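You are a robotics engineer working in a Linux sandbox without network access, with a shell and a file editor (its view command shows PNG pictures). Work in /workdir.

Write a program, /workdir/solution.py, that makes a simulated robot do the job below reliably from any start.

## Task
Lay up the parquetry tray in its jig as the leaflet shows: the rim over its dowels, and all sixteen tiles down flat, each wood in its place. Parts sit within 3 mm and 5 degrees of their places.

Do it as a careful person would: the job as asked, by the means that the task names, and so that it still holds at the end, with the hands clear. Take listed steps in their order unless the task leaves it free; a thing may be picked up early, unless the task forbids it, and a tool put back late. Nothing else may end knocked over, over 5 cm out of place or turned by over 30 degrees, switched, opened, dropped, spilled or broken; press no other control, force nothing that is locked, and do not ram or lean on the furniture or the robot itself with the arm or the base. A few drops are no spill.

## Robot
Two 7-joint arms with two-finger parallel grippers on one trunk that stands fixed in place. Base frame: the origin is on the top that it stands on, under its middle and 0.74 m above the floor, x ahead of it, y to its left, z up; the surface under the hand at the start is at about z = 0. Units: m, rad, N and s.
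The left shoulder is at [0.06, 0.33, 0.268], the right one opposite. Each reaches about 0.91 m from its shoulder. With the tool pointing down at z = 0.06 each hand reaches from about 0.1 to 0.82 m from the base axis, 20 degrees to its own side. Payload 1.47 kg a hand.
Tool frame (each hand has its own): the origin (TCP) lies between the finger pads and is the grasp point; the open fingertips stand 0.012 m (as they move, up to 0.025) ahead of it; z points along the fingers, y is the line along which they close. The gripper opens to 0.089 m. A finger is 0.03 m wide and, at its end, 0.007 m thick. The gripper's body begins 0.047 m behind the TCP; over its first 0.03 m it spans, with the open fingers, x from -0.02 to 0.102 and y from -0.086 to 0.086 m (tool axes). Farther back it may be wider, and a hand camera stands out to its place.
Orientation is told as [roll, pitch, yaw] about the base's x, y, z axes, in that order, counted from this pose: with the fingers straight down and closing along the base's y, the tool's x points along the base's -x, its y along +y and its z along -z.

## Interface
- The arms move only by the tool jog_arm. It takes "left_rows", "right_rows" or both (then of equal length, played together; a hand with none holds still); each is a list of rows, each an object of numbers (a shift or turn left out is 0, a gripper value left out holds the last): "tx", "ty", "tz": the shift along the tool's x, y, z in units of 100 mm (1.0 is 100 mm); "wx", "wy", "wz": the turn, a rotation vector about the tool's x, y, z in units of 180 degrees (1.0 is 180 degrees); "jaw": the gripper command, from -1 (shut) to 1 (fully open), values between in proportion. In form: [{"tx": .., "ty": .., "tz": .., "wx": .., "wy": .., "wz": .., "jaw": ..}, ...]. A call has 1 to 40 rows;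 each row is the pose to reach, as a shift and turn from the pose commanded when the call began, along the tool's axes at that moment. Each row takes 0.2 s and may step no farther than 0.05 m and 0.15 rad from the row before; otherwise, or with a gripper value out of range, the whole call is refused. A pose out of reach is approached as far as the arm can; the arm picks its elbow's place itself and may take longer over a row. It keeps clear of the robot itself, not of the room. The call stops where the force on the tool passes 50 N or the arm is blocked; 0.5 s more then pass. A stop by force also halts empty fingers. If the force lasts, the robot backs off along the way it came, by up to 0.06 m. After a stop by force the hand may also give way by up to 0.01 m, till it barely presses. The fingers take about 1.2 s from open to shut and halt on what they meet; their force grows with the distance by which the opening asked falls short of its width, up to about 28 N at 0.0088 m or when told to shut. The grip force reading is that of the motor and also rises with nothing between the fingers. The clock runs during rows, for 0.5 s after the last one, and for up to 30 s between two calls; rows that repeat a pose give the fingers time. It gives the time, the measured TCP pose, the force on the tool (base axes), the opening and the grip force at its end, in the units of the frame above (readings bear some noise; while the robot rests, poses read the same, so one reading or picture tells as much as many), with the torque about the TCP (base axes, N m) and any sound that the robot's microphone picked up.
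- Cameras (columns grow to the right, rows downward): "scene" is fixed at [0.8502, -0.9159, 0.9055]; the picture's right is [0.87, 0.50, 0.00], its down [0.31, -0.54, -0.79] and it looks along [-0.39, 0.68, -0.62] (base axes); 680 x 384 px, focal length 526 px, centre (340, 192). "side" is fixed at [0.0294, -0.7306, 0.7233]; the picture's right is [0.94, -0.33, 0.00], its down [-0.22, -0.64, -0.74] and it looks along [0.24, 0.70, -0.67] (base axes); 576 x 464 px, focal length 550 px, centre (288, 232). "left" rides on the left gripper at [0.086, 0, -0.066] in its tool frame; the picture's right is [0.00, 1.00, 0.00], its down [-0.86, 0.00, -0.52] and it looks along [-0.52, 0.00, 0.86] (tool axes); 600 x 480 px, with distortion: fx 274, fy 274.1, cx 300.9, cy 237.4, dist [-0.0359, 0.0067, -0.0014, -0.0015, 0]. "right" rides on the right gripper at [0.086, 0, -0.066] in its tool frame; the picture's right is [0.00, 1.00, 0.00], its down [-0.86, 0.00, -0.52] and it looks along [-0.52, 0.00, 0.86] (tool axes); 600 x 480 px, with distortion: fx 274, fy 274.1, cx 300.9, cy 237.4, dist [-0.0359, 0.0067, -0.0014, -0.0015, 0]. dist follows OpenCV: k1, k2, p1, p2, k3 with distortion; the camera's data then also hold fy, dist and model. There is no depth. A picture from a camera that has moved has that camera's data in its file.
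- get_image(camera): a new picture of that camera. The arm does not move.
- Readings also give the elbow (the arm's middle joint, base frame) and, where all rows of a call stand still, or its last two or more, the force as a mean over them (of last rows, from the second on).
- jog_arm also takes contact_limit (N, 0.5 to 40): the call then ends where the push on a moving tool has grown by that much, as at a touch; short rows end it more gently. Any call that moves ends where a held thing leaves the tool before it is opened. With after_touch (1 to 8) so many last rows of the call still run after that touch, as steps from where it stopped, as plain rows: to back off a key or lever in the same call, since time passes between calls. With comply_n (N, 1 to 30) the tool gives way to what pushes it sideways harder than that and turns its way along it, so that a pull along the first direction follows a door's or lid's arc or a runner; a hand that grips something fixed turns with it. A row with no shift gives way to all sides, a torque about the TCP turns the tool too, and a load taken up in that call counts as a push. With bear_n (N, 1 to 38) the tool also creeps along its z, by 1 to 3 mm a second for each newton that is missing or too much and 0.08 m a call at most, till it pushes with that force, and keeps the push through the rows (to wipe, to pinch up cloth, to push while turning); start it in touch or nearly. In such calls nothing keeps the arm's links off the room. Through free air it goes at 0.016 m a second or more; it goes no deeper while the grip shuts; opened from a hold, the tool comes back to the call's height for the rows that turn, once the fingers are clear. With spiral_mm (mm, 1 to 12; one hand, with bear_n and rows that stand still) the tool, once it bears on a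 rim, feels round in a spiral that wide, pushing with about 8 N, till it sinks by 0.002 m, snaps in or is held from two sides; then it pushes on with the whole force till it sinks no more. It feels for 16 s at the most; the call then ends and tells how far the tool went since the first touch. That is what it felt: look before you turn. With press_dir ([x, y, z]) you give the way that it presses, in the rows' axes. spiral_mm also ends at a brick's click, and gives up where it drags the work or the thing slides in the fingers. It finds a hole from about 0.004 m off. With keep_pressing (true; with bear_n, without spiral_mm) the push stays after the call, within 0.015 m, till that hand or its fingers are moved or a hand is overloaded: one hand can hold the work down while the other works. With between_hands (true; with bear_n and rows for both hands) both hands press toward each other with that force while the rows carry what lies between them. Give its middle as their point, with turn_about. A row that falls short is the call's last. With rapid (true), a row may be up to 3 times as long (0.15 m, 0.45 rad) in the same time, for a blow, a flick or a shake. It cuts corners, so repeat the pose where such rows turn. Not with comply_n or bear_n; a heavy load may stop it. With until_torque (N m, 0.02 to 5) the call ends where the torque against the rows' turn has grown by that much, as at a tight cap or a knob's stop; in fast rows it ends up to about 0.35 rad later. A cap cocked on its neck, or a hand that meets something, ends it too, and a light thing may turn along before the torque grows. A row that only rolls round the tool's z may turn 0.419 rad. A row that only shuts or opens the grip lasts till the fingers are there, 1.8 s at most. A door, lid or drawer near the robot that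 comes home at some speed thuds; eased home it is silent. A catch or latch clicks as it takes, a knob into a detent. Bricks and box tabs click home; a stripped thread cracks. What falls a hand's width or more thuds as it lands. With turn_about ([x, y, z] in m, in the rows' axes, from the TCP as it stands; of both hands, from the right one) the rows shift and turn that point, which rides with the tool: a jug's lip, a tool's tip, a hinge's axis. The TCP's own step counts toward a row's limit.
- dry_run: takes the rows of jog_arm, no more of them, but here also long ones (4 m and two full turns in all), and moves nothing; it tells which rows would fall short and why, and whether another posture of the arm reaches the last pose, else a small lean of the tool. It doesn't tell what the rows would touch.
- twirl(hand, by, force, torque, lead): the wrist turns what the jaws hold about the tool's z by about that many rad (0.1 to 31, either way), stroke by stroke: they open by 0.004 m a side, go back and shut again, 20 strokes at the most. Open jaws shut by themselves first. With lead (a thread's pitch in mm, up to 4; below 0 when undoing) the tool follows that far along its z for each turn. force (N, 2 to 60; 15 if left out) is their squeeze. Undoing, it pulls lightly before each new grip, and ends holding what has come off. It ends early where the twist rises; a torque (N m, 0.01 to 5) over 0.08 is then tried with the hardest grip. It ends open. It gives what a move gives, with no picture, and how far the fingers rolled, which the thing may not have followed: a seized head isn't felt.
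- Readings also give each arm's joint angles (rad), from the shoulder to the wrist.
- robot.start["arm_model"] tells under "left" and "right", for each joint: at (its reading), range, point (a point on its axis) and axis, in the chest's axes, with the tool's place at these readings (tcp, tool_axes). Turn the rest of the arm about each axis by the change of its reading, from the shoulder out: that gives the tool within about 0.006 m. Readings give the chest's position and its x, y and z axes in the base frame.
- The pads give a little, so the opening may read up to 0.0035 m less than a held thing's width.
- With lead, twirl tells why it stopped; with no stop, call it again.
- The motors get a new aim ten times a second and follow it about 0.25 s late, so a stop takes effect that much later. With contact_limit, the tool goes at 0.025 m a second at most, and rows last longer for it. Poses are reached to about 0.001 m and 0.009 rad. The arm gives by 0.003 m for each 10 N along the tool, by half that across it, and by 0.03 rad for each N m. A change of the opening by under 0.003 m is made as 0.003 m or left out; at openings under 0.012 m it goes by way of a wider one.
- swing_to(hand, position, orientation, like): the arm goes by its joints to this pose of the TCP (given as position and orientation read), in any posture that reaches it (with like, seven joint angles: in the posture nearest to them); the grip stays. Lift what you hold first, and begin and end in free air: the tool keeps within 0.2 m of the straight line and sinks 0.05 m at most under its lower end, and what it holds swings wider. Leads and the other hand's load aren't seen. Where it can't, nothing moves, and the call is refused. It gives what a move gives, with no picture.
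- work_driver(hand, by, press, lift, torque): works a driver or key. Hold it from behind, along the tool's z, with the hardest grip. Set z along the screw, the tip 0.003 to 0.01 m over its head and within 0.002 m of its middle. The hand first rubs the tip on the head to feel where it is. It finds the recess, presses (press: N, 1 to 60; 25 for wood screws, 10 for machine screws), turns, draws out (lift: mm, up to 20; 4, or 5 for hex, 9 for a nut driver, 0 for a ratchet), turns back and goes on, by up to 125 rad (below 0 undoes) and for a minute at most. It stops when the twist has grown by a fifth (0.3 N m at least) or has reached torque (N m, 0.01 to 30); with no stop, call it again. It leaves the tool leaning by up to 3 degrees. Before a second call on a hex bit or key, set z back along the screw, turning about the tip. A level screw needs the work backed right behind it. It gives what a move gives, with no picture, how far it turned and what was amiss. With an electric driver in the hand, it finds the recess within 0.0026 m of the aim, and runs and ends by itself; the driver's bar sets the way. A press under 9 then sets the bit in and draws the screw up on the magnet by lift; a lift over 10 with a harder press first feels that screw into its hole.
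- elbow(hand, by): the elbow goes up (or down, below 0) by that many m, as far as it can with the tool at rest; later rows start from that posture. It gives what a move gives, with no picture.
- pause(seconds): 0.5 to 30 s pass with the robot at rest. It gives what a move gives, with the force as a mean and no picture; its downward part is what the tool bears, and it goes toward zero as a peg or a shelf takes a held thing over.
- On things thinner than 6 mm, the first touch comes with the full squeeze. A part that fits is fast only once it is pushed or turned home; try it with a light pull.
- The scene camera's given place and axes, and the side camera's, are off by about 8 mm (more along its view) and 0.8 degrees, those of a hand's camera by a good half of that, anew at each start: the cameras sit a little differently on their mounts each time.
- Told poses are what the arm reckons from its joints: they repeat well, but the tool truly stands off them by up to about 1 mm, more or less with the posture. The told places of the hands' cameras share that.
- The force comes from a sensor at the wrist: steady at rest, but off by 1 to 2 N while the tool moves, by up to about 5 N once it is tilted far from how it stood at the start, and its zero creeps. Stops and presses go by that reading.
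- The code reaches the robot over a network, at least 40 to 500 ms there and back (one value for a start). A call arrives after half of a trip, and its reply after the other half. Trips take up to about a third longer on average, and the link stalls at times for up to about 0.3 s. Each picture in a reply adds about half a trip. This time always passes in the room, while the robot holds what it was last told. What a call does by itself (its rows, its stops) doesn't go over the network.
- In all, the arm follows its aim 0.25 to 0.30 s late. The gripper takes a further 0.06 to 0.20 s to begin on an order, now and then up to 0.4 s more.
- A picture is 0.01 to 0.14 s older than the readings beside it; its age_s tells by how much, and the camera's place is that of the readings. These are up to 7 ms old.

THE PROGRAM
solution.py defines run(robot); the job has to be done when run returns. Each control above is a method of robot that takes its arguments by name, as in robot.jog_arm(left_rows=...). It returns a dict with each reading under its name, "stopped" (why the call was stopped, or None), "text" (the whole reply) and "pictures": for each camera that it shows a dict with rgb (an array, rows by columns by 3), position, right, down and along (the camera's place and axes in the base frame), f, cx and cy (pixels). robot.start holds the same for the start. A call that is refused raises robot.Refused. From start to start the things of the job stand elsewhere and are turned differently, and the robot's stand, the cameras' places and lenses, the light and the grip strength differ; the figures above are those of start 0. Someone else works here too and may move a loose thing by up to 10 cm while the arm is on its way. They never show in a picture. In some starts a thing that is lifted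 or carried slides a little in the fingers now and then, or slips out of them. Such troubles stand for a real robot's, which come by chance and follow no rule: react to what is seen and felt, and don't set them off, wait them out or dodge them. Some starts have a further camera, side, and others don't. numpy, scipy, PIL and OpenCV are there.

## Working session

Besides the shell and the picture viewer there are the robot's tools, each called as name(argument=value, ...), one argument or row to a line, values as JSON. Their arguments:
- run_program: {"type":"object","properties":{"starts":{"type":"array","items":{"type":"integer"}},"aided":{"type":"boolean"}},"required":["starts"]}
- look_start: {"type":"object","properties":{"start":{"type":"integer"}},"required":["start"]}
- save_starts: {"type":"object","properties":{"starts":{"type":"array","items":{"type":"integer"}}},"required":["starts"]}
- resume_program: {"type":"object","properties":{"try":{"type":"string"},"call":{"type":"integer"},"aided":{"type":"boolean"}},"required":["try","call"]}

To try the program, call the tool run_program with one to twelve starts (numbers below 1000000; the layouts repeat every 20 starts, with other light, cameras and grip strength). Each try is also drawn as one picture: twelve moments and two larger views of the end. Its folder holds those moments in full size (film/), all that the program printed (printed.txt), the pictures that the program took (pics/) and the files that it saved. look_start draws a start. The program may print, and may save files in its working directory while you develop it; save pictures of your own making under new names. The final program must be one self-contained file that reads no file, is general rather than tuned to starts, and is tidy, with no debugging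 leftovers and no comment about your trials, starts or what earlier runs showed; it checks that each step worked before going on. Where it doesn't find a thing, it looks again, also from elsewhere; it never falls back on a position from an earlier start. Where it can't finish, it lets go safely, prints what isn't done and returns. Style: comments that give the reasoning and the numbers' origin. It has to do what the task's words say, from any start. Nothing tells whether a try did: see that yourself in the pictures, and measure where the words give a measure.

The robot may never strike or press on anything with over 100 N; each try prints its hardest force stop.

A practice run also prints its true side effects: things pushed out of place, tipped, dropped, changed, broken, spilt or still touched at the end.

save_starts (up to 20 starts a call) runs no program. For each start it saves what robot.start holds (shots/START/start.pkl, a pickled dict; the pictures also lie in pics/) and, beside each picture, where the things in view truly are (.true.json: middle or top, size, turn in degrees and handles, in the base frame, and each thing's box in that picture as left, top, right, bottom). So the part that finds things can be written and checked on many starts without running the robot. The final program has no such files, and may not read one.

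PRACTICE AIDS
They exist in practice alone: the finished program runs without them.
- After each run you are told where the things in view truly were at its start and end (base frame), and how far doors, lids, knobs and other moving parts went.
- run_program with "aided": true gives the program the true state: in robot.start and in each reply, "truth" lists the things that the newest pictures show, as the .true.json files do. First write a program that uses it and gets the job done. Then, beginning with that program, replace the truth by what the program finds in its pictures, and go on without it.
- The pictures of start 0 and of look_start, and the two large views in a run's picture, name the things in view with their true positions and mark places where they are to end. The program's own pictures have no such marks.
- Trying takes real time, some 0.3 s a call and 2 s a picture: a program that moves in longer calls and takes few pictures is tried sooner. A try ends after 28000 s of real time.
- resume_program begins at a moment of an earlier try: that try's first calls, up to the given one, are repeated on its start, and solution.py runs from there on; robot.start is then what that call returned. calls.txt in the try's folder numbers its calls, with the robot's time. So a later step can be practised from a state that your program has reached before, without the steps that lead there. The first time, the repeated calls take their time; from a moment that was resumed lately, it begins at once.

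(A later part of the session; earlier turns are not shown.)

```bash
cd /workdir && ls && wc -l src/* && cat src/a_geom.py src/b_kit.py
```

```text
__pycache__
body.py
build.sh
dims.py
ed.py
explib.py
kin.py
lg.sh
maps.py
mkres.py
mont.py
off.py
pics
rec.py
runs
shots
solution.py
sp.py
src
src_v1
start0
t1.py
t2.py
tab.py
tl.sh
tv.py
vis0.py
vis1.py
  171 src/a_geom.py
  119 src/b_kit.py
  251 src/c_vision.py
  182 src/d_arm.py
  608 src/e_job.py
   36 src/x_drag.py
   20 src/x_prof.py
   14 src/x_state.py
   41 src/z_dev.py
 1442 total
"""Lay up the parquetry tray: two rails and two ends over the dowels, then sixteen tiles.

Units are metres, radians and newtons; a pose is a 4 x 4 matrix in the base frame.
"""
import itertools

import cv2
import numpy as np
from scipy.spatial.transform import Rotation

# ------------------------------------------------------------------------------ geometry

MM = 0.001
DEG = np.pi / 180
SIN60 = np.sqrt(3) / 2
UP = np.array([0.0, 0.0, 1.0])


def frame(position=(0, 0, 0), axes=np.eye(3)):
    pose = np.eye(4)
    pose[:3, :3], pose[:3, 3] = axes, position
    return pose


def flat(x=0.0, y=0.0, z=0.0, yaw=0.0):
    c, s = np.cos(yaw), np.sin(yaw)
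    return frame((x, y, z), [[c, -s, 0], [s, c, 0], [0, 0, 1]])


def nudge(twist):
    """The pose for a shift and a rotation vector."""
    return frame(twist[:3], cv2.Rodrigues(np.array(twist[3:], float))[0])


def twist_of(pose):
    return np.r_[pose[:3, 3], Rotation.from_matrix(pose[:3, :3]).as_rotvec()]


def inverse(pose):
    return frame(-pose[:3, :3].T @ pose[:3, 3], pose[:3, :3].T)


def apply(pose, points):
    return np.asarray(points) @ pose[:3, :3].T + pose[:3, 3]


def shifted(pose, x=0.0, y=0.0, z=0.0):
    return frame(pose[:3, 3] + (x, y, z), pose[:3, :3])


def yaw_of(pose):
    return np.arctan2(pose[1, 0], pose[0, 0])


def wrap(angle, period=2 * np.pi):
    return (angle + period / 2) % period - period / 2


def unit(vectors):
    return vectors / np.maximum(np.linalg.norm(vectors, axis=-1, keepdims=True), 1e-12)


def apart(a, b):
    """The level distance between two poses."""
    return np.linalg.norm(a[:2, 3] - b[:2, 3])


def box(x0, x1, y0, y1):
    return [(x0, y0), (x1, y0), (x1, y1), (x0, y1)]


def circle(centre, radius, count=16):
    angles = np.arange(count) * 2 * np.pi / count
    return np.add(centre, radius * np.c_[np.cos(angles), np.sin(angles)])


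class Prism:
    """A convex outline drawn out from z0 to z1, with its edges rounded."""

    def __init__(self, outline, z0, z1, rounding=0.5 * MM, joint=None, foot=True):
        """`joint` numbers a side that lies against another prism and so shows no edge.
        Without `foot`, the lower edges are hidden or too faint to be used."""
        self.outline, self.top, self.rounding = np.array(outline, float), z1, rounding
        count = len(self.outline)
        along = unit(np.roll(self.outline, -1, 0) - self.outline)
        out = np.c_[along[:, 1], -along[:, 0], np.zeros(count)]
        out *= np.sign(cv2.contourArea(self.outline.astype(np.float32), True))
        self.normals = np.vstack([out, UP, -UP])
        self.offsets = np.r_[(out[:, :2] * self.outline).sum(1), z1, -z0]
        before = np.roll(out, 1, 0)
        core = np.c_[self.outline, np.zeros(count)]
        core -= rounding * (out + before) / (1 + (out * before).sum(1, keepdims=True))
        high, low = core + (z1 - rounding) * UP, core + (z0 + rounding) * UP
        edges = []
        for i in range(count):
            j = (i + 1) % count
            if i != joint:
                edges.append((high[i], high[j], out[i], UP, count < 16))
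                if foot:
                    edges.append((low[i], low[j], out[i], -UP, False))
                if j != joint and (foot or count == 16):
                    edges.append((low[j], high[j], out[i], out[j], False))
        self.start, self.end, self.face_a, self.face_b, self.crease = map(np.array, zip(*edges))

    def distance(self, points):
        """How far points lie outside (a lower bound; below zero inside)."""
        return (points @ self.normals.T - self.offsets).max(-1)

    def hides(self, eye, points, grow):
        """Whether the lines of sight pass through the prism, grown sideways. Its top is
        taken as 2 mm lower, so that it hides no edge that lies level with it."""
        offsets = self.offsets + np.r_[np.full(len(self.outline), grow), -2 * MM, 0]
        rate = (points - eye) @ self.normals.T
        reach = (offsets - self.normals @ eye) / np.where(rate == 0, 1e-12, rate)
        enter = np.where(rate < 0, reach, 0).max(1)
        return enter < np.minimum(np.where(rate >= 0, reach, 1).min(1), 1)

    def edge_points(self, eye, spacing):
        """Points, tangents and weights along the edges that show from the eye, `spacing`
        rad apart. A rounded crease shows less sharply than an outline, and counts half."""
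        sight = unit(eye - self.start)
        a, b = (sight * self.face_a).sum(1), (sight * self.face_b).sum(1)
        outline = (a > 0) != (b > 0)
        counts = np.linalg.norm(sight - unit(eye - self.end), axis=1) / spacing
        # Long edges get ten points at most, so that a part's short ends count as well.
        counts = np.clip(counts.astype(int), len(self.outline) == 16, 10)
        counts *= outline | (self.crease & (np.minimum(a, b) > 0.1))
        index = np.repeat(np.arange(len(counts)), counts)
        share = np.concatenate([(np.arange(n) + 0.75) / (n + 0.5) for n in counts])
        span = (self.end - self.start)[index]
        points = self.start[index] + span * share[:, None]
        middle = unit(self.face_a + self.face_b)[index]
        grazed = unit(np.cross(span, points - eye))
        grazed *= np.sign((grazed * middle).sum(1, keepdims=True))
        points += self.rounding * np.where(outline[index, None], grazed, middle)
        return points, unit(span), np.where(outline[index], 1.0, 0.5)


class Part:
    """A rigid thing at a pose: prisms, and the mouths of holes as (x, y, z)."""

    def __init__(self, kind, pose, wood=None):
        self.kind, self.pose, self.wood = kind, pose, wood
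        self.prisms, self.holes = SHAPES[kind], HOLES.get(kind, ())

    def distance(self, points):
        points = apply(inverse(self.pose), points)
        return min(prism.distance(points).min() for prism in self.prisms)

    def hides(self, eye, points, grow=1 * MM):
        back = inverse(self.pose)
        eye, points = apply(back, eye), apply(back, points)
        return np.any([prism.hides(eye, points, grow) for prism in self.prisms], axis=0)

    def edge_points(self, eye, spacing):
        eye, found = apply(inverse(self.pose), eye), []
        for prism in self.prisms:
            points, tangents, weights = prism.edge_points(eye, spacing)
            for other in self.prisms:
                if other is not prism and len(points):
                    weights = weights * ~other.hides(eye, points, 1 * MM)
            found.append((points, tangents, weights))
        for hole in self.holes:
            ring = np.c_[circle((0, 0), 1), np.zeros(16)]
            found.append((hole + HOLE_RADIUS * ring, np.cross(UP, ring), np.ones(16)))
        points, tangents, weights = map(np.concatenate, zip(*found))
        shown = weights > 0
        return (apply(self.pose, points[shown]), tangents[shown] @ self.pose[:3, :3].T,
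                weights[shown])


# ------------------------------------------------------------------------------- the kit
# Sizes are those of the parts as the hand cameras measure them. The tray is a hexagon on a
# triangular lattice of 50 mm, whose rows lie 43.3 mm apart; the tiles are 0.3 mm smaller.

PITCH = 50 * MM
ROW = PITCH * SIN60
TILE_SIDE = 49.7 * MM
TILE_WIDTH = TILE_SIDE * SIN60
TILE_HEIGHT = 14 * MM
RIM_WIDTH, RIM_HEIGHT = 18 * MM, 26 * MM
MITRE = RIM_WIDTH / np.sqrt(3)
BOARD_TOP, FLOOR, DOWEL_TOP = 9 * MM, 19 * MM, 44 * MM
HOLE_RADIUS = 4.4 * MM
RAIL_HALF, LEG = 85.25 * MM, 120.8 * MM

# The jig's x points away from the robot and its y along the tray. A rail's x runs along it
# and its y to the inner side. An end's origin is its outer corner, its x points outward.
RAIL_AT, END_AT = 95.85 * MM, 146.2 * MM
DOWELS = [(i * x, j * y) for x, y in ((RAIL_AT, 50 * MM), (47.8 * MM, 108.15 * MM))
          for i in (1, -1) for j in (1, -1)]


def leg_point(side, along, inward):
    return along * np.array([-0.5, side * SIN60]) + inward * np.array([-SIN60, -side * 0.5])


HANDLE = [(-20 * MM, -37 * MM), (21 * MM, -31 * MM), (21 * MM, 31 * MM), (-20 * MM, 37 * MM)]
SHAPES = {
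    'jig': [Prism(box(-0.125, 0.125, -0.17, 0.17), 0, BOARD_TOP),
            Prism(MM * np.array([(0, -147.4), (106.2, -86.1), (106.2, 86.1), (0, 147.4),
                                 (-106.2, 86.1), (-106.2, -86.1)]), BOARD_TOP, FLOOR, foot=False)]
           + [Prism(circle(at, 4 * MM), FLOOR, DOWEL_TOP, 1 * MM, foot=False) for at in DOWELS],
    'tile': [Prism(TILE_SIDE * np.array([(SIN60, 0), (0, 0.5), (-SIN60, 0), (0, -0.5)]),
                   0, TILE_HEIGHT, 1 * MM)],
    'rail': [Prism([(-RAIL_HALF, -RIM_WIDTH / 2), (RAIL_HALF, -RIM_WIDTH / 2),
                    (RAIL_HALF - MITRE, RIM_WIDTH / 2), (MITRE - RAIL_HALF, RIM_WIDTH / 2)],
                   0, RIM_HEIGHT)],
    'end': [Prism([leg_point(side, 0, 0), leg_point(side, LEG, 0),
                   leg_point(side, LEG - MITRE, RIM_WIDTH), leg_point(side, MITRE, RIM_WIDTH)],
                  0, RIM_HEIGHT, joint=3) for side in (1, -1)],
}
HOLES = {'rail': [np.array([side * 50 * MM, 0, RIM_HEIGHT]) for side in (1, -1)],
         'end': [np.r_[leg_point(side, LEG / 2, RIM_WIDTH / 2), RIM_HEIGHT] for side in (1, -1)]}

# The leaflet stands like a tent: 425 mm wide, its face leaning back by 30 degrees to a ridge
# 270 mm high. The prism lies on its side, with its origin in the middle of the front foot.
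LEAFLET_HALF = 0.213
SHAPES['leaflet'] = [Prism([(0, 0), (0.3, 0), (0.15, 0.27)], -LEAFLET_HALF, LEAFLET_HALF)]
ON_ITS_SIDE = nudge([0, 0, 0, 90 * DEG, 0, 0])


RIM_PLACES = [('rail', flat(RAIL_AT, 0, FLOOR, 90 * DEG)),
              ('rail', flat(-RAIL_AT, 0, FLOOR, -90 * DEG)),
              ('end', flat(0, END_AT, FLOOR, 90 * DEG)),
              ('end', flat(0, -END_AT, FLOOR, -90 * DEG))]

# How a tile keeps off a wall while it is lowered, and by how much:
OPEN = 'open', 3 * MM           # clear of the arm's errors
WIDE = 'open', 7 * MM           # farther, where a tip would else graze a third wall
GUIDE = 'guide', 3 * MM         # the rim, felt for first, since a tile stands opposite
CORNERED = 'finger', 17 * MM    # the rim, with a finger between; the tile is pushed home after
ENCLOSED = 'open', 0.0          # there are tiles on both sides

# The pattern, as the leaflet's view from above has it, four tiles to each of its steps 4 to 7.
# Each line: the wood; the tile's middle, in pitches to the right and rows up; and the two walls
# that it is pressed home against, by the direction toward them (degrees on the leaflet, 0 to
# the right and 90 up). Pressing each tile home gathers all the play for the last ones.
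PATTERN = [
    ('maple', -1.25, -1.5, {270: OPEN, 210: CORNERED}),
    ('maple', -1.75, -0.5, {270: OPEN, 210: WIDE}),
    ('walnut', -1.75, 0.5, {150: OPEN, 270: OPEN}),
    ('walnut', -1.25, 1.5, {90: GUIDE, 150: CORNERED}),
    ('maple', -0.25, -1.5, {270: OPEN, 210: OPEN}),
    ('cherry', -1, 0, {150: OPEN, 210: WIDE}),
    ('walnut', -0.25, -0.5, {270: OPEN, 150: OPEN}),
    ('maple', -0.25, 0.5, {270: OPEN, 210: WIDE}),
    ('walnut', -0.25, 1.5, {90: GUIDE, 150: OPEN}),
    ('cherry', 0.5, 1, {210: OPEN, 150: WIDE}),
    ('cherry', 0.5, -1, {150: OPEN, 210: WIDE}),
    ('walnut', 1.25, -1.5, {330: GUIDE, 270: CORNERED}),
    ('maple', 1.25, 1.5, {30: GUIDE, 90: CORNERED}),
    ('cherry', 2, 0, {330: CORNERED, 30: CORNERED}),
    ('maple', 1.25, -0.5, {270: ENCLOSED, 30: ENCLOSED}),
    ('walnut', 1.25, 0.5, {}),
]
# All tiles of one wood lie alike: the direction of their long diagonal on the leaflet.
GRAIN = {'walnut': 30, 'cherry': 90, 'maple': 150}


def direction(degrees):
    """A direction on the leaflet in the jig's frame: the leaflet's right is the jig's -y."""
    return np.array([np.sin(degrees * DEG), -np.cos(degrees * DEG), 0])


class Place:
    """Where a part belongs, in the jig's frame, and by which way a tile gets there."""

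    def __init__(self, kind, pose, wood=None, walls=()):
        self.kind, self.wood = kind, wood
        self.pose = self.entry = self.release = pose
        self.walls = np.reshape([direction(degrees) for degrees in walls], (-1, 3))
        self.gaps = []      # (kind, width, the shift that closes it by one and keeps the other)
        for degrees, way in zip(walls, np.linalg.pinv(self.walls).T):
            how, gap = walls[degrees]
            self.gaps.append((how, gap, way))
            self.entry = shifted(self.entry, *(-gap * way))
            if how == 'finger':
                self.release = shifted(self.release, *(-gap * way))

    def __str__(self):
        x, y = self.pose[:2, 3] / MM
        return f'{self.wood or "rim"} {self.kind} at ({x:.0f}, {y:.0f}) mm in the jig'


PLACES = [Place(kind, pose) for kind, pose in RIM_PLACES] + [
    Place('tile', flat(up * ROW, -right * PITCH, FLOOR, (GRAIN[wood] - 90) * DEG), wood, walls)
    for wood, right, up, walls in PATTERN]
```

```bash
cd /workdir && cat src/c_vision.py
```

```text
# -------------------------------------------------------------------------------- vision

# The hand camera as the task gives it, in the tool frame; calibration corrects it.
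ALONG = unit(np.array([-0.5176, 0, 0.8556]))
MOUNT = frame((0.086, 0, -0.066), np.array([(0, 1, 0), np.cross(ALONG, (0, 1, 0)), ALONG]).T)
HAND_ROW = 415      # below this row of a picture the gripper's body and links begin
EDGE_STEP = 4       # the least change of colour per pixel that counts as an edge


def tip_ahead(gap):
    """How far the fingertips stand ahead of the TCP: they swing on links as they open."""
    return MM * np.interp(gap / MM, (0, 22.4, 44.5, 58.1, 75, 88.7),
                          (24.2, 25.2, 23.6, 21.4, 17, 12))


def finger_prisms(gap):
    """What the fingers and their links hide, in the tool frame."""
    tip = tip_ahead(gap)
    return [Prism(box(-0.016, 0.016, side * gap / 2, side * (gap / 2 + thick)),
                  tip - far, tip - near + 2 * MM)
            for side in (1, -1)
            for thick, near, far in ((0.008, 0, 0.024), (0.016, 0.016, 0.05), (0.05, 0.04, 0.07))]


class View:
    """A picture of a hand camera, with the tool's pose at that moment."""

    def __init__(self, picture, arm):
        self.arm, self.tool, self.fingers = arm, arm.pose, finger_prisms(arm.gap)
        self.image = cv2.GaussianBlur(picture['rgb'].astype(np.float32), (0, 0), 0.7)
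        self.focal = np.array([picture['f'], picture.get('fy', picture['f'])])
        self.centre = np.array([picture['cx'], picture['cy']])
        self.distortion = picture.get('dist', np.zeros(5))

    @property
    def camera(self):
        return self.tool @ self.arm.mount

    def project(self, points):
        points = apply(inverse(self.camera), points)
        depth = np.maximum(points[..., 2], 1 * MM)
        x, y = np.clip(points[..., 0] / depth, -2, 2), np.clip(points[..., 1] / depth, -2, 2)
        k1, k2, p1, p2, k3 = self.distortion
        r = x * x + y * y
        scale = 1 + r * (k1 + r * (k2 + r * k3))
        return self.centre + self.focal * np.stack(
            [x * scale + 2 * p1 * x * y + p2 * (r + 2 * x * x),
             y * scale + 2 * p2 * x * y + p1 * (r + 2 * y * y)], -1)

    def sample(self, pixels):
        """The colours at an (n, m, 2) array of pixels."""
        return cv2.remap(self.image, pixels.astype(np.float32), None, cv2.INTER_LINEAR,
                         borderMode=cv2.BORDER_REPLICATE)

    def shows(self, points, others=()):
        """Which points lie in the picture, hidden by neither the fingers nor other parts."""
        pixels = self.project(points)
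        shown = ((pixels > 5) & (pixels < (self.image.shape[1] - 5, HAND_ROW))).all(1)
        in_tool = apply(inverse(self.tool), points)
        for finger in self.fingers:
            shown &= ~finger.hides(self.arm.mount[:3, 3], in_tool, 1.5 * MM)
        for other in others:
            shown &= ~other.hides(self.camera[:3, 3], points)
        return shown

    def edge_errors(self, part, others, window):
        """Compare the part's edges with the picture's, looking `window` pixels to each side.

        Returns the edge points, the change of their errors per metre that they move, the
        errors in pixels, and their weights (zero where the picture has no edge)."""
        points, tangents, weights = part.edge_points(self.camera[:3, 3], 3.5 / self.focal[0])
        shown = self.shows(points, [other for other in others if other is not part])
        points, tangents, weights = points[shown], tangents[shown], weights[shown]
        if not len(points):
            return points, points, weights, weights
        pixels = self.project(points)
        slopes = (self.project(points[:, None] + 1e-4 * np.eye(3)) - pixels[:, None]) / 1e-4
        along = unit((slopes * tangents[:, :, None]).sum(1))
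        across = np.c_[-along[:, 1], along[:, 0]]
        offsets = np.arange(-window - 1, window + 1.1, 0.5)
        lines = pixels[:, None] + offsets[:, None] * across[:, None]
        colours = sum(self.sample(lines + k * along[:, None]) for k in (-1, 0, 1)) / 3
        steps = np.linalg.norm(colours[:, 2:] - colours[:, :-2], axis=2)
        before, step, after, offsets = steps[:, :-2], steps[:, 1:-1], steps[:, 2:], offsets[2:-2]
        # Of the peaks, a strong and near one is the likeliest; a parabola gives its middle.
        merit = np.sqrt(step) * np.exp(-0.5 * (offsets / window) ** 2)
        merit *= (step > before) & (step >= after) & (step > EDGE_STEP)
        best = np.arange(len(points)), merit.argmax(1)
        bend = np.minimum(before - 2 * step + after, -1e-6)[best]
        found = offsets[best[1]] + 0.25 * np.clip((before - after)[best] / bend, -1, 1)
        weights = weights * np.minimum(step[best] / 15, 1) * (merit[best] > 0)
        return points, (slopes * across[:, None]).sum(2), -found, weights

    def colour_of(self, part, others=()):
        """The median colour of a tile's upper face, or None if it is hidden."""
        spots = np.vstack([circle((0, 0), radius * MM) * (1.5, 1) for radius in (5, 10, 14)])
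        spots = apply(part.pose, np.c_[spots, np.full(len(spots), TILE_HEIGHT)])
        spots = spots[self.shows(spots, [other for other in others if other is not part])]
        return np.median(self.sample(self.project(spots)[None])[0], 0) if len(spots) > 8 else None


def twist_slopes(pose, points, slopes):
    """How edge errors change as the points shift and turn with the given frame."""
    slopes = slopes @ pose[:3, :3]
    return np.c_[slopes, np.cross(apply(inverse(pose), points), slopes)]


def robust_step(jacobian, errors, weights, value, spread, window):
    """One Gauss-Newton step that discounts stray edges and trusts zero within `spread`."""
    prior, step = np.asarray(spread, float) ** -2, np.zeros(len(value))
    for _ in range(6):
        trust = 2 * weights / (1 + ((errors + jacobian @ step) / (0.45 * window)) ** 2) ** 2
        step = -np.linalg.solve(jacobian.T @ (trust[:, None] * jacobian) + np.diag(prior),
                                jacobian.T @ (trust * errors) + prior * value)
    return step


def matched(errors, weights):
    """The share of the expected edge points that the picture bears out."""
    return np.sum((weights > 0) & (abs(errors) < 1.2)) / max(len(errors), 12)


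FIXED = 1e-6
LYING = (0.01, 0.01, FIXED, FIXED, FIXED, 0.2)      # a part can only shift and turn on its base


def fit(parts, view, others, spread=LYING, windows=(7, 5, 4, 3, 2, 2), about=None):
    """Move the parts as one till their edges lie on those of the picture; return how well they
    do. `spread` is how far they may shift and turn, in the frame `about` (the first's own)."""
    about = parts[0].pose if about is None else about
    relative, twist = [inverse(about) @ part.pose for part in parts], np.zeros(6)
    for window in windows:
        points, slopes, errors, weights = map(np.concatenate, zip(
            *(view.edge_errors(part, others, window) for part in parts)))
        twist += robust_step(twist_slopes(about @ nudge(twist), points, slopes), errors, weights,
                             twist, spread, window)
        for part, pose in zip(parts, relative):
            part.pose = about @ nudge(twist) @ pose
    return matched(errors, weights)


def calibrate(arm, jig, views):
    """Find the camera's true mount, and the jig's pose, from views taken all round it.

    The spreads follow the task's figures: a camera sits up to about 10 mm and 0.8 degrees
    off its given place, and a told pose is off by a few tenths of a millimetre."""
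    spread = np.r_[[5 * MM] * 2, 10 * MM, [15e-3] * 3, LYING,
                   ([0.3 * MM] * 3 + [1e-3] * 3) * len(views)]
    value, start, told = np.zeros(len(spread)), jig.pose, [view.tool for view in views]
    for window in (14, 12, 10, 8, 5, 3, 2, 2):
        blocks = []
        for i, view in enumerate(views):
            points, slopes, errors, weights = view.edge_errors(jig, (), window)
            jacobian = np.zeros((len(points), len(value)))
            jacobian[:, :6] = -twist_slopes(view.camera, points, slopes)
            jacobian[:, 6:12] = twist_slopes(jig.pose, points, slopes)
            jacobian[:, 12 + 6 * i:18 + 6 * i] = -twist_slopes(view.tool, points, slopes)
            blocks.append((jacobian, errors, weights))
        jacobian, errors, weights = map(np.concatenate, zip(*blocks))
        value += robust_step(jacobian, errors, weights, value, spread, window)
        arm.mount, jig.pose = MOUNT @ nudge(value[:6]), start @ nudge(value[6:12])
        for view, pose, error in zip(views, told, value[12:].reshape(-1, 6)):
            view.tool = pose @ nudge(error)
    return matched(errors, weights)


# A plan of the table, as far as the arms reach: rows run along x, columns along y.
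CELL = 2.5 * MM
CORNER = np.array([-0.15, -1.0])
GRID = np.stack(np.meshgrid(CORNER[0] + CELL * np.arange(380), CORNER[1] + CELL * np.arange(800),
                            [0.0], indexing='ij'), -1)[:, :, 0]


def blueness(colours):
    return np.log((colours[..., 2] + 8) / (colours[..., 0] + 8))


def table_colour(views):
    """The table is blue, and fills most of what the survey sees within 0.35 m."""
    colours = []
    for view in views:
        points = GRID[::4, ::4].reshape(-1, 3)
        points = points[np.linalg.norm(points[:, :2] - view.camera[:2, 3], axis=1) < 0.35]
        colours.append(view.sample(view.project(points[view.shows(points)])[None])[0])
    colours = np.vstack(colours)
    return np.median(colours[blueness(colours) > np.median(blueness(colours))], 0)


def footprints(view, height):
    """The plan as one view has it: 1 where something of that height stands, -1 on bare
    table, 0 where it can't tell.

    A thing stands on a cell only if the cell's whole column is seen against something that
    isn't table. That takes the slanting view out of the things' outlines."""
    covered = blueness(view.image) < 0.5 * blueness(view.arm.table) - 0.04
    signs = np.where(covered, 1, -1).astype(np.float32)
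    signs[HAND_ROW:] = 0
    for finger in view.fingers:
        pixels = view.project(apply(view.tool, np.vstack([finger.start, finger.end])))
        hull = cv2.convexHull(pixels.astype(np.int32))
        cv2.fillConvexPoly(signs, hull, 0)
        cv2.polylines(signs, [hull], True, 0, 9)
    plan = np.zeros(GRID.shape[:2], np.float32)
    # Farther off than 55 degrees from straight down, things hide too much of each other.
    near = np.linalg.norm(GRID[..., :2] - view.camera[:2, 3], axis=-1) < 1.43 * view.camera[2, 3]
    rows, columns = np.flatnonzero(near.any(1)), np.flatnonzero(near.any(0))
    window = np.s_[rows[0]:rows[-1] + 1, columns[0]:columns[-1] + 1]
    plan[window] = near[window] * np.min([
        cv2.remap(signs, view.project(GRID[window] + z * UP).astype(np.float32), None,
                  cv2.INTER_LINEAR) for z in (1 * MM, height / 2, height - 1 * MM)], 0)
    return plan


def paint(outlines, pose, shape, corner, grow=0.0):
    """A mask of the outlines at that pose, on cells counted from `corner`."""
    mask = np.zeros(shape, np.uint8)
    for outline in outlines:
        points = np.asarray(outline) @ pose[:2, :2].T + pose[:2, 3]
        cells = np.round(16 * (points - corner)[:, ::-1] / CELL).astype(np.int32)
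        cv2.fillConvexPoly(mask, cells, 1, shift=4)
    return cv2.distanceTransform(1 - mask, cv2.DIST_L2, 3) <= grow / CELL


def search(plan, outlines, yaws, least, ignored=()):
    """Poses, best first, where the outlines are covered and a band of table lies round them.
    A perfect match scores 1; half of the band covered, or of the outlines bare, scores 0.5."""
    half = int(max(np.linalg.norm(outline, axis=1).max() for outline in outlines) / CELL) + 5
    shape, corner = (2 * half + 1,) * 2, -half * CELL
    x, y, width, height = cv2.boundingRect((plan > 0).astype(np.uint8))
    if not width:
        return []
    x, y = max(x - 8, 0), max(y - 8, 0)
    plan = plan[y:y + height + 16, x:x + width + 16]
    best, best_yaw = np.full(plan.shape, -1.0), np.zeros(plan.shape)
    for yaw in yaws:
        turn = flat(yaw=yaw)
        inside = paint(outlines, turn, shape, corner)
        band = paint(outlines, turn, shape, corner, 8 * MM) & ~inside
        band &= ~paint(ignored, turn, shape, corner, 4 * MM)
        kernel = (inside / inside.sum() - band / band.sum()).astype(np.float32) / 2
        score = cv2.filter2D(plan, -1, kernel, borderType=cv2.BORDER_CONSTANT)
        best_yaw[score > best], best = yaw, np.maximum(score, best)
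    found = []
    while best.max() > least:
        row, column = np.unravel_index(best.argmax(), best.shape)
        place = CORNER + CELL * np.array([row + y, column + x])
        found.append((best[row, column], flat(*place, yaw=best_yaw[row, column])))
        cv2.circle(best, (int(column), int(row)), int(0.035 / CELL), -1, -1)
    return found
```

```bash
cd /workdir && cat src/d_arm.py src/z_dev.py
```

```text
# ------------------------------------------------------------------------------ the arms

FULL_GAP = 88.7 * MM
DOWN = np.diag([1.0, -1.0, -1.0])       # the tool pointing down, its camera toward +x
TRAVEL_Z = 0.095    # TCP height at which a held part clears the rim and dowels by 20 mm
TOUCH = 4.0         # N: well above the sensor's 1 to 2 N of error in motion
# Near 180 degrees of twist the last joint reaches its end and the arm contorts. Pointing down,
# the hand gets no nearer to its own shoulder than 0.18 m; leaning, it gains the wrist's offset.
TWIST_LIMIT = 145 * DEG
NEAREST, FARTHEST, WRIST_HEIGHT = 0.195, 0.71, 0.22


class Trouble(Exception):
    """A step did not work out; it may be tried again from a fresh look."""


def hand_points(gap):
    """Points on the lower surfaces of the fingers, their links, the body and the camera."""
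    tip, half = tip_ahead(gap), gap / 2
    # A finger ends in a plate 7 mm thick; 7.7 mm behind its tip a block makes it 13 mm.
    layers = [(0.015, half, tip), (0.015, half + 0.0035, tip), (0.015, half + 0.007, tip),
              (0.012, half + 0.013, tip - 0.0077), (0.016, half + 0.03, tip - 0.035)]
    points = [(x, side * y, z) for width, y, z in layers for side in (1, -1)
              for x in np.linspace(-width, width, 7)]
    points += [(x, y, -0.047) for x in (-0.02, 0, 0.02)
               for y in np.linspace(-half - 0.045, half + 0.045, 9)]
    points += [(x, y, -0.047) for x in np.linspace(0.04, 0.102, 5) for y in (-0.03, 0, 0.03)]
    return np.array(points)


class Arm:
    def __init__(self, robot, name):
        self.robot, self.name = robot, name
        self.side = 1 if name == 'left' else -1
        first_joint = robot.start['arm_model'][name]['point'][0]
        self.shoulder = np.add(first_joint, robot.start['chest position'])[:2]
        self.mount, self.table, self.parked = MOUNT, None, False
        self.read(robot.start)
        self.aim, self.readings, self.arrived, self.touched = self.pose, 1, True, False

    def read(self, reply):
        turn = Rotation.from_euler('xyz', reply[self.name + '_orientation']).as_matrix()
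        self.pose = frame(reply[self.name + '_position'], turn @ np.diag([-1.0, 1.0, -1.0]))
        self.gap = reply[self.name + '_finger_gap']
        self.joints = reply[self.name + '_joint angles']
        self.force = np.array(reply[self.name + '_ft_force'])

    def look(self):
        return View(self.robot.get_image(camera=self.name)['pictures'][self.name], self)

    # Poses are planned round the shoulder, where they part into what each joint does:
    # (bearing, radius, height, sideways tilt, lean of the wrist outward, twist).

    def polar(self, pose):
        x, y = pose[:2, 3] - self.shoulder
        bearing = np.arctan2(y, x)
        turn = Rotation.from_matrix(flat(yaw=-bearing)[:3, :3] @ pose[:3, :3] @ DOWN)
        return np.r_[bearing, np.hypot(x, y), pose[2, 3], turn.as_euler('XYZ')]

    def at(self, bearing, radius, height, tilt=0.0, lean=0.0, twist=0.0):
        turn = Rotation.from_euler('XYZ', (tilt, lean, twist)).as_matrix() @ DOWN
        return flat(*self.shoulder, yaw=bearing) @ frame((radius, 0, height), turn)

    def effort(self, pose):
        """How awkward a pose is for this arm: 0 if easy, infinite if beyond it."""
        x, y = pose[:2, 3] - WRIST_HEIGHT * pose[:2, 2] - self.shoulder
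        radius, twist = np.hypot(x, y), wrap(yaw_of(pose) - np.arctan2(y, x))
        if abs(twist) > TWIST_LIMIT or not NEAREST < radius < FARTHEST:
            return np.inf
        return ((twist / TWIST_LIMIT) ** 4 + ((radius - 0.42) / 0.25) ** 4
                + max(0.24 - radius, 0) / 0.02)

    def arc(self, start, end, radius=None):
        """Steps from one pose to another round the shoulder, by way of `radius` if given."""
        corners = [self.polar(start), self.polar(end)]
        if radius:
            corners[1:1] = [np.r_[corner[0], min(corner[1], radius), corner[2:]]
                            for corner in corners]
        poses = []
        for a, b in zip(corners, corners[1:]):
            bearing, out, up, tilt, lean, twist = b - a
            shift = np.linalg.norm((bearing * max(a[1], b[1]), out, up))
            turn = np.linalg.norm((bearing + twist, abs(tilt) + abs(lean)))
            count = int(np.ceil(max(shift / 0.045, turn / 0.135, abs(twist) / 0.2)))
            poses += [self.at(*(a + (b - a) * (i + 1) / count)) for i in range(count)]
        return poses or [end]

    def rows(self, poses, gap=None):
        rows, turn = [], np.zeros(3)
        for pose in poses:
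            shift, short = np.split(twist_of(inverse(self.aim) @ pose), 2)
            # Past half a circle, a rotation vector has to go on growing instead of flipping over.
            turn = min((short + laps * 2 * np.pi * unit(short) for laps in (0, -1, 1)),
                       key=lambda vector: np.linalg.norm(vector - turn))
            values = np.r_[shift / 0.1, turn / np.pi].tolist()
            rows.append(dict(zip(('tx', 'ty', 'tz', 'wx', 'wy', 'wz'), values)))
            if gap is not None:
                rows[-1]['jaw'] = float(np.clip(2 * gap / FULL_GAP - 1, -1, 1))
        return {self.name + '_rows': rows}

    def reaches(self, poses):
        """Whether the robot itself finds nothing against passing through these poses."""
        poses = poses[::-int(np.ceil(len(poses) / 30))][::-1]
        try:
            return 'fall short' not in self.robot.dry_run(**self.rows(poses))['text']
        except self.robot.Refused:
            return False

    def jog(self, poses, gap=None, **options):
        """Play the poses in one call; return why it was stopped, if it was.

        Rows count from the pose last commanded, which isn't told, and the joints settle up to
        1 mm off it. So `aim` keeps to the pose asked for, and drifts only slowly toward the
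        readings. A touch or a press leaves it as far along as the tool got; any other stop
        starts it afresh."""
        self.parked = False
        reply = self.robot.jog_arm(**self.rows(poses, gap), **options)
        self.read(reply)
        asked, stopped = poses[-1], reply['stopped']
        self.touched = bool(stopped) and "row's line" in stopped
        if self.touched or 'bear_n' in options:
            way = unit(asked[:3, 3] - self.aim[:3, 3]) if self.touched else UP
            asked = shifted(asked, *(way * (way @ (self.pose[:3, 3] - asked[:3, 3]))))
        miss = twist_of(inverse(asked) @ self.pose)
        self.arrived = np.linalg.norm(miss[:3]) < 2.5 * MM and np.linalg.norm(miss[3:]) < 0.03
        if (stopped and not self.touched) or not self.arrived or 'spiral_mm' in options:
            self.aim, self.readings = self.pose, 1
        elif options:
            self.aim = asked
        else:
            self.readings = min(self.readings + 1, 7)
            self.aim = asked @ nudge(miss / self.readings)
        return stopped

    def follow(self, poses, gap=None):
        """Go through free air. A call holds 40 rows, and turns of under half a circle."""
        while poses:
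            turns = [np.linalg.norm(twist_of(inverse(self.aim) @ pose)[3:]) for pose in poses[:40]]
            count = next((i for i, turn in enumerate(turns) if turn > 2.9), len(turns))
            stopped = self.jog(poses[:count], gap)
            if not stopped and not self.arrived:
                stopped = self.jog(self.line(poses[count - 1]), gap)
            if stopped or not self.arrived:
                raise Trouble(stopped or f'the {self.name} arm fell short')
            poses = poses[count:]

    def line(self, end, step=0.04, start=None):
        start = self.aim if start is None else start
        way = twist_of(inverse(start) @ end)
        count = int(max(np.linalg.norm(way[:3]) / step, np.linalg.norm(way[3:]) / 0.13)) + 1
        return [start @ nudge(way * (i + 1) / count) for i in range(count)]

    def feel(self, end, limit=TOUCH, step=0.04):
        """Go slowly to a pose; return whether the hand touched something on the way."""
        stopped = self.jog(self.line(end, step), contact_limit=limit)
        if not self.touched and (stopped or not self.arrived):
            raise Trouble(stopped or f'the {self.name} arm fell short')
        return self.touched

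    def set_gap(self, gap):
        self.jog([self.aim], gap)

    def rise(self, height=TRAVEL_Z):
        """The steps straight up to that height; the first is short, to part gently."""
        if self.aim[2, 3] > height - 2 * MM:
            return []
        first = shifted(self.aim, z=min(6 * MM, height - self.aim[2, 3]))
        return [first] + self.line(shifted(self.aim, z=height - self.aim[2, 3]), start=first)

    def swing_home(self):
        """Go by the joints to the arm's own side, into a posture with the elbow straight up."""
        home = self.home()
        turn = Rotation.from_matrix(home[:3, :3] @ np.diag([-1.0, 1.0, -1.0])).as_euler('xyz')
        self.read(self.robot.swing_to(hand=self.name, position=home[:3, 3].tolist(),
                                      orientation=turn.tolist(),
                                      like=[-np.pi / 2, -0.45, 0, 2.1, 0, 1.45, 0]))
        self.aim, self.readings, self.parked = self.pose, 1, True

    def home(self):
        return self.at(self.side * np.pi / 2, 0.34, 0.34)




# ---- dev shim
import pickle, time, traceback, os
VERBOSE = True
np.set_printoptions(precision=2, suppress=True, linewidth=200)
_F = open(os.environ.get('LOGFILE', 'log.txt'), 'w')
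_S = {'t': 0, 'n': 0, 'pic': 0}
def log(*a):
    print('%4d %6.1f' % (_S['n'], _S['t']), *[('%.2f' % x) if isinstance(x, (float, np.floating)) else x for x in a], file=_F, flush=True)
class _Rec:
    def __init__(s, r):
        s.r = r; s.start = r.start; s.Refused = r.Refused; s.f = open('rec.pkl', 'wb') if not os.environ.get('LOGFILE') else open(os.devnull, 'wb'); s.dump('start', {}, r.start)
    def dump(s, name, kw, rep):
        if isinstance(rep, dict):
            rep = dict(rep); rep['pictures'] = {c: {k: v for k, v in p.items() if k != 'rgb'} for c, p in (rep.get('pictures') or {}).items()}
        pickle.dump((name, kw, rep), s.f); s.f.flush()
    def __getattr__(s, name):
        def call(**kw):
            _S['n'] += 1
            try: rep = getattr(s.r, name)(**kw)
            except s.Refused as e:
                s.dump(name, kw, str(e)); log('REFUSED', name, e); raise
            s.dump(name, kw, rep); _S['t'] = rep.get('time_s', _S['t'])
            if name == 'dry_run' and 'short' in rep['text']: log('  dry', rep['text'][:130])
            if name == 'jog_arm' and rep['stopped'] and 'as much as was asked' not in rep['stopped']: log('STOPPED', rep['stopped'])
            return rep
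        return call
_look = Arm.look; _init = Job.__init__; _SN = open('snap.pkl', 'wb')
def _job_init(s, r): _S['job'] = s; _init(s, r)
def _look2(a):
    v = _look(a); j = _S['job']; _S['pic'] += 1; log('PIC', _S['pic'])
    pickle.dump(dict(n=_S['n'], arm=a.name, pose=a.pose, gap=a.gap, mount=a.mount, table=a.table, jig=j.jig and j.jig.pose, leaflet=j.leaflet and j.leaflet.pose,
                     laid={PLACES.index(k): p for k, p in j.laid.items()}, loose=[(p.kind, p.pose, p.wood) for p in j.loose], bare=np.packbits(j.bare)), _SN); _SN.flush()
    return v
Arm.look = _look2; Job.__init__ = _job_init
_run = run
def run(robot):
    try: _run(_Rec(robot))
    except Exception:
        log(traceback.format_exc()); print(traceback.format_exc()[-80:])
```

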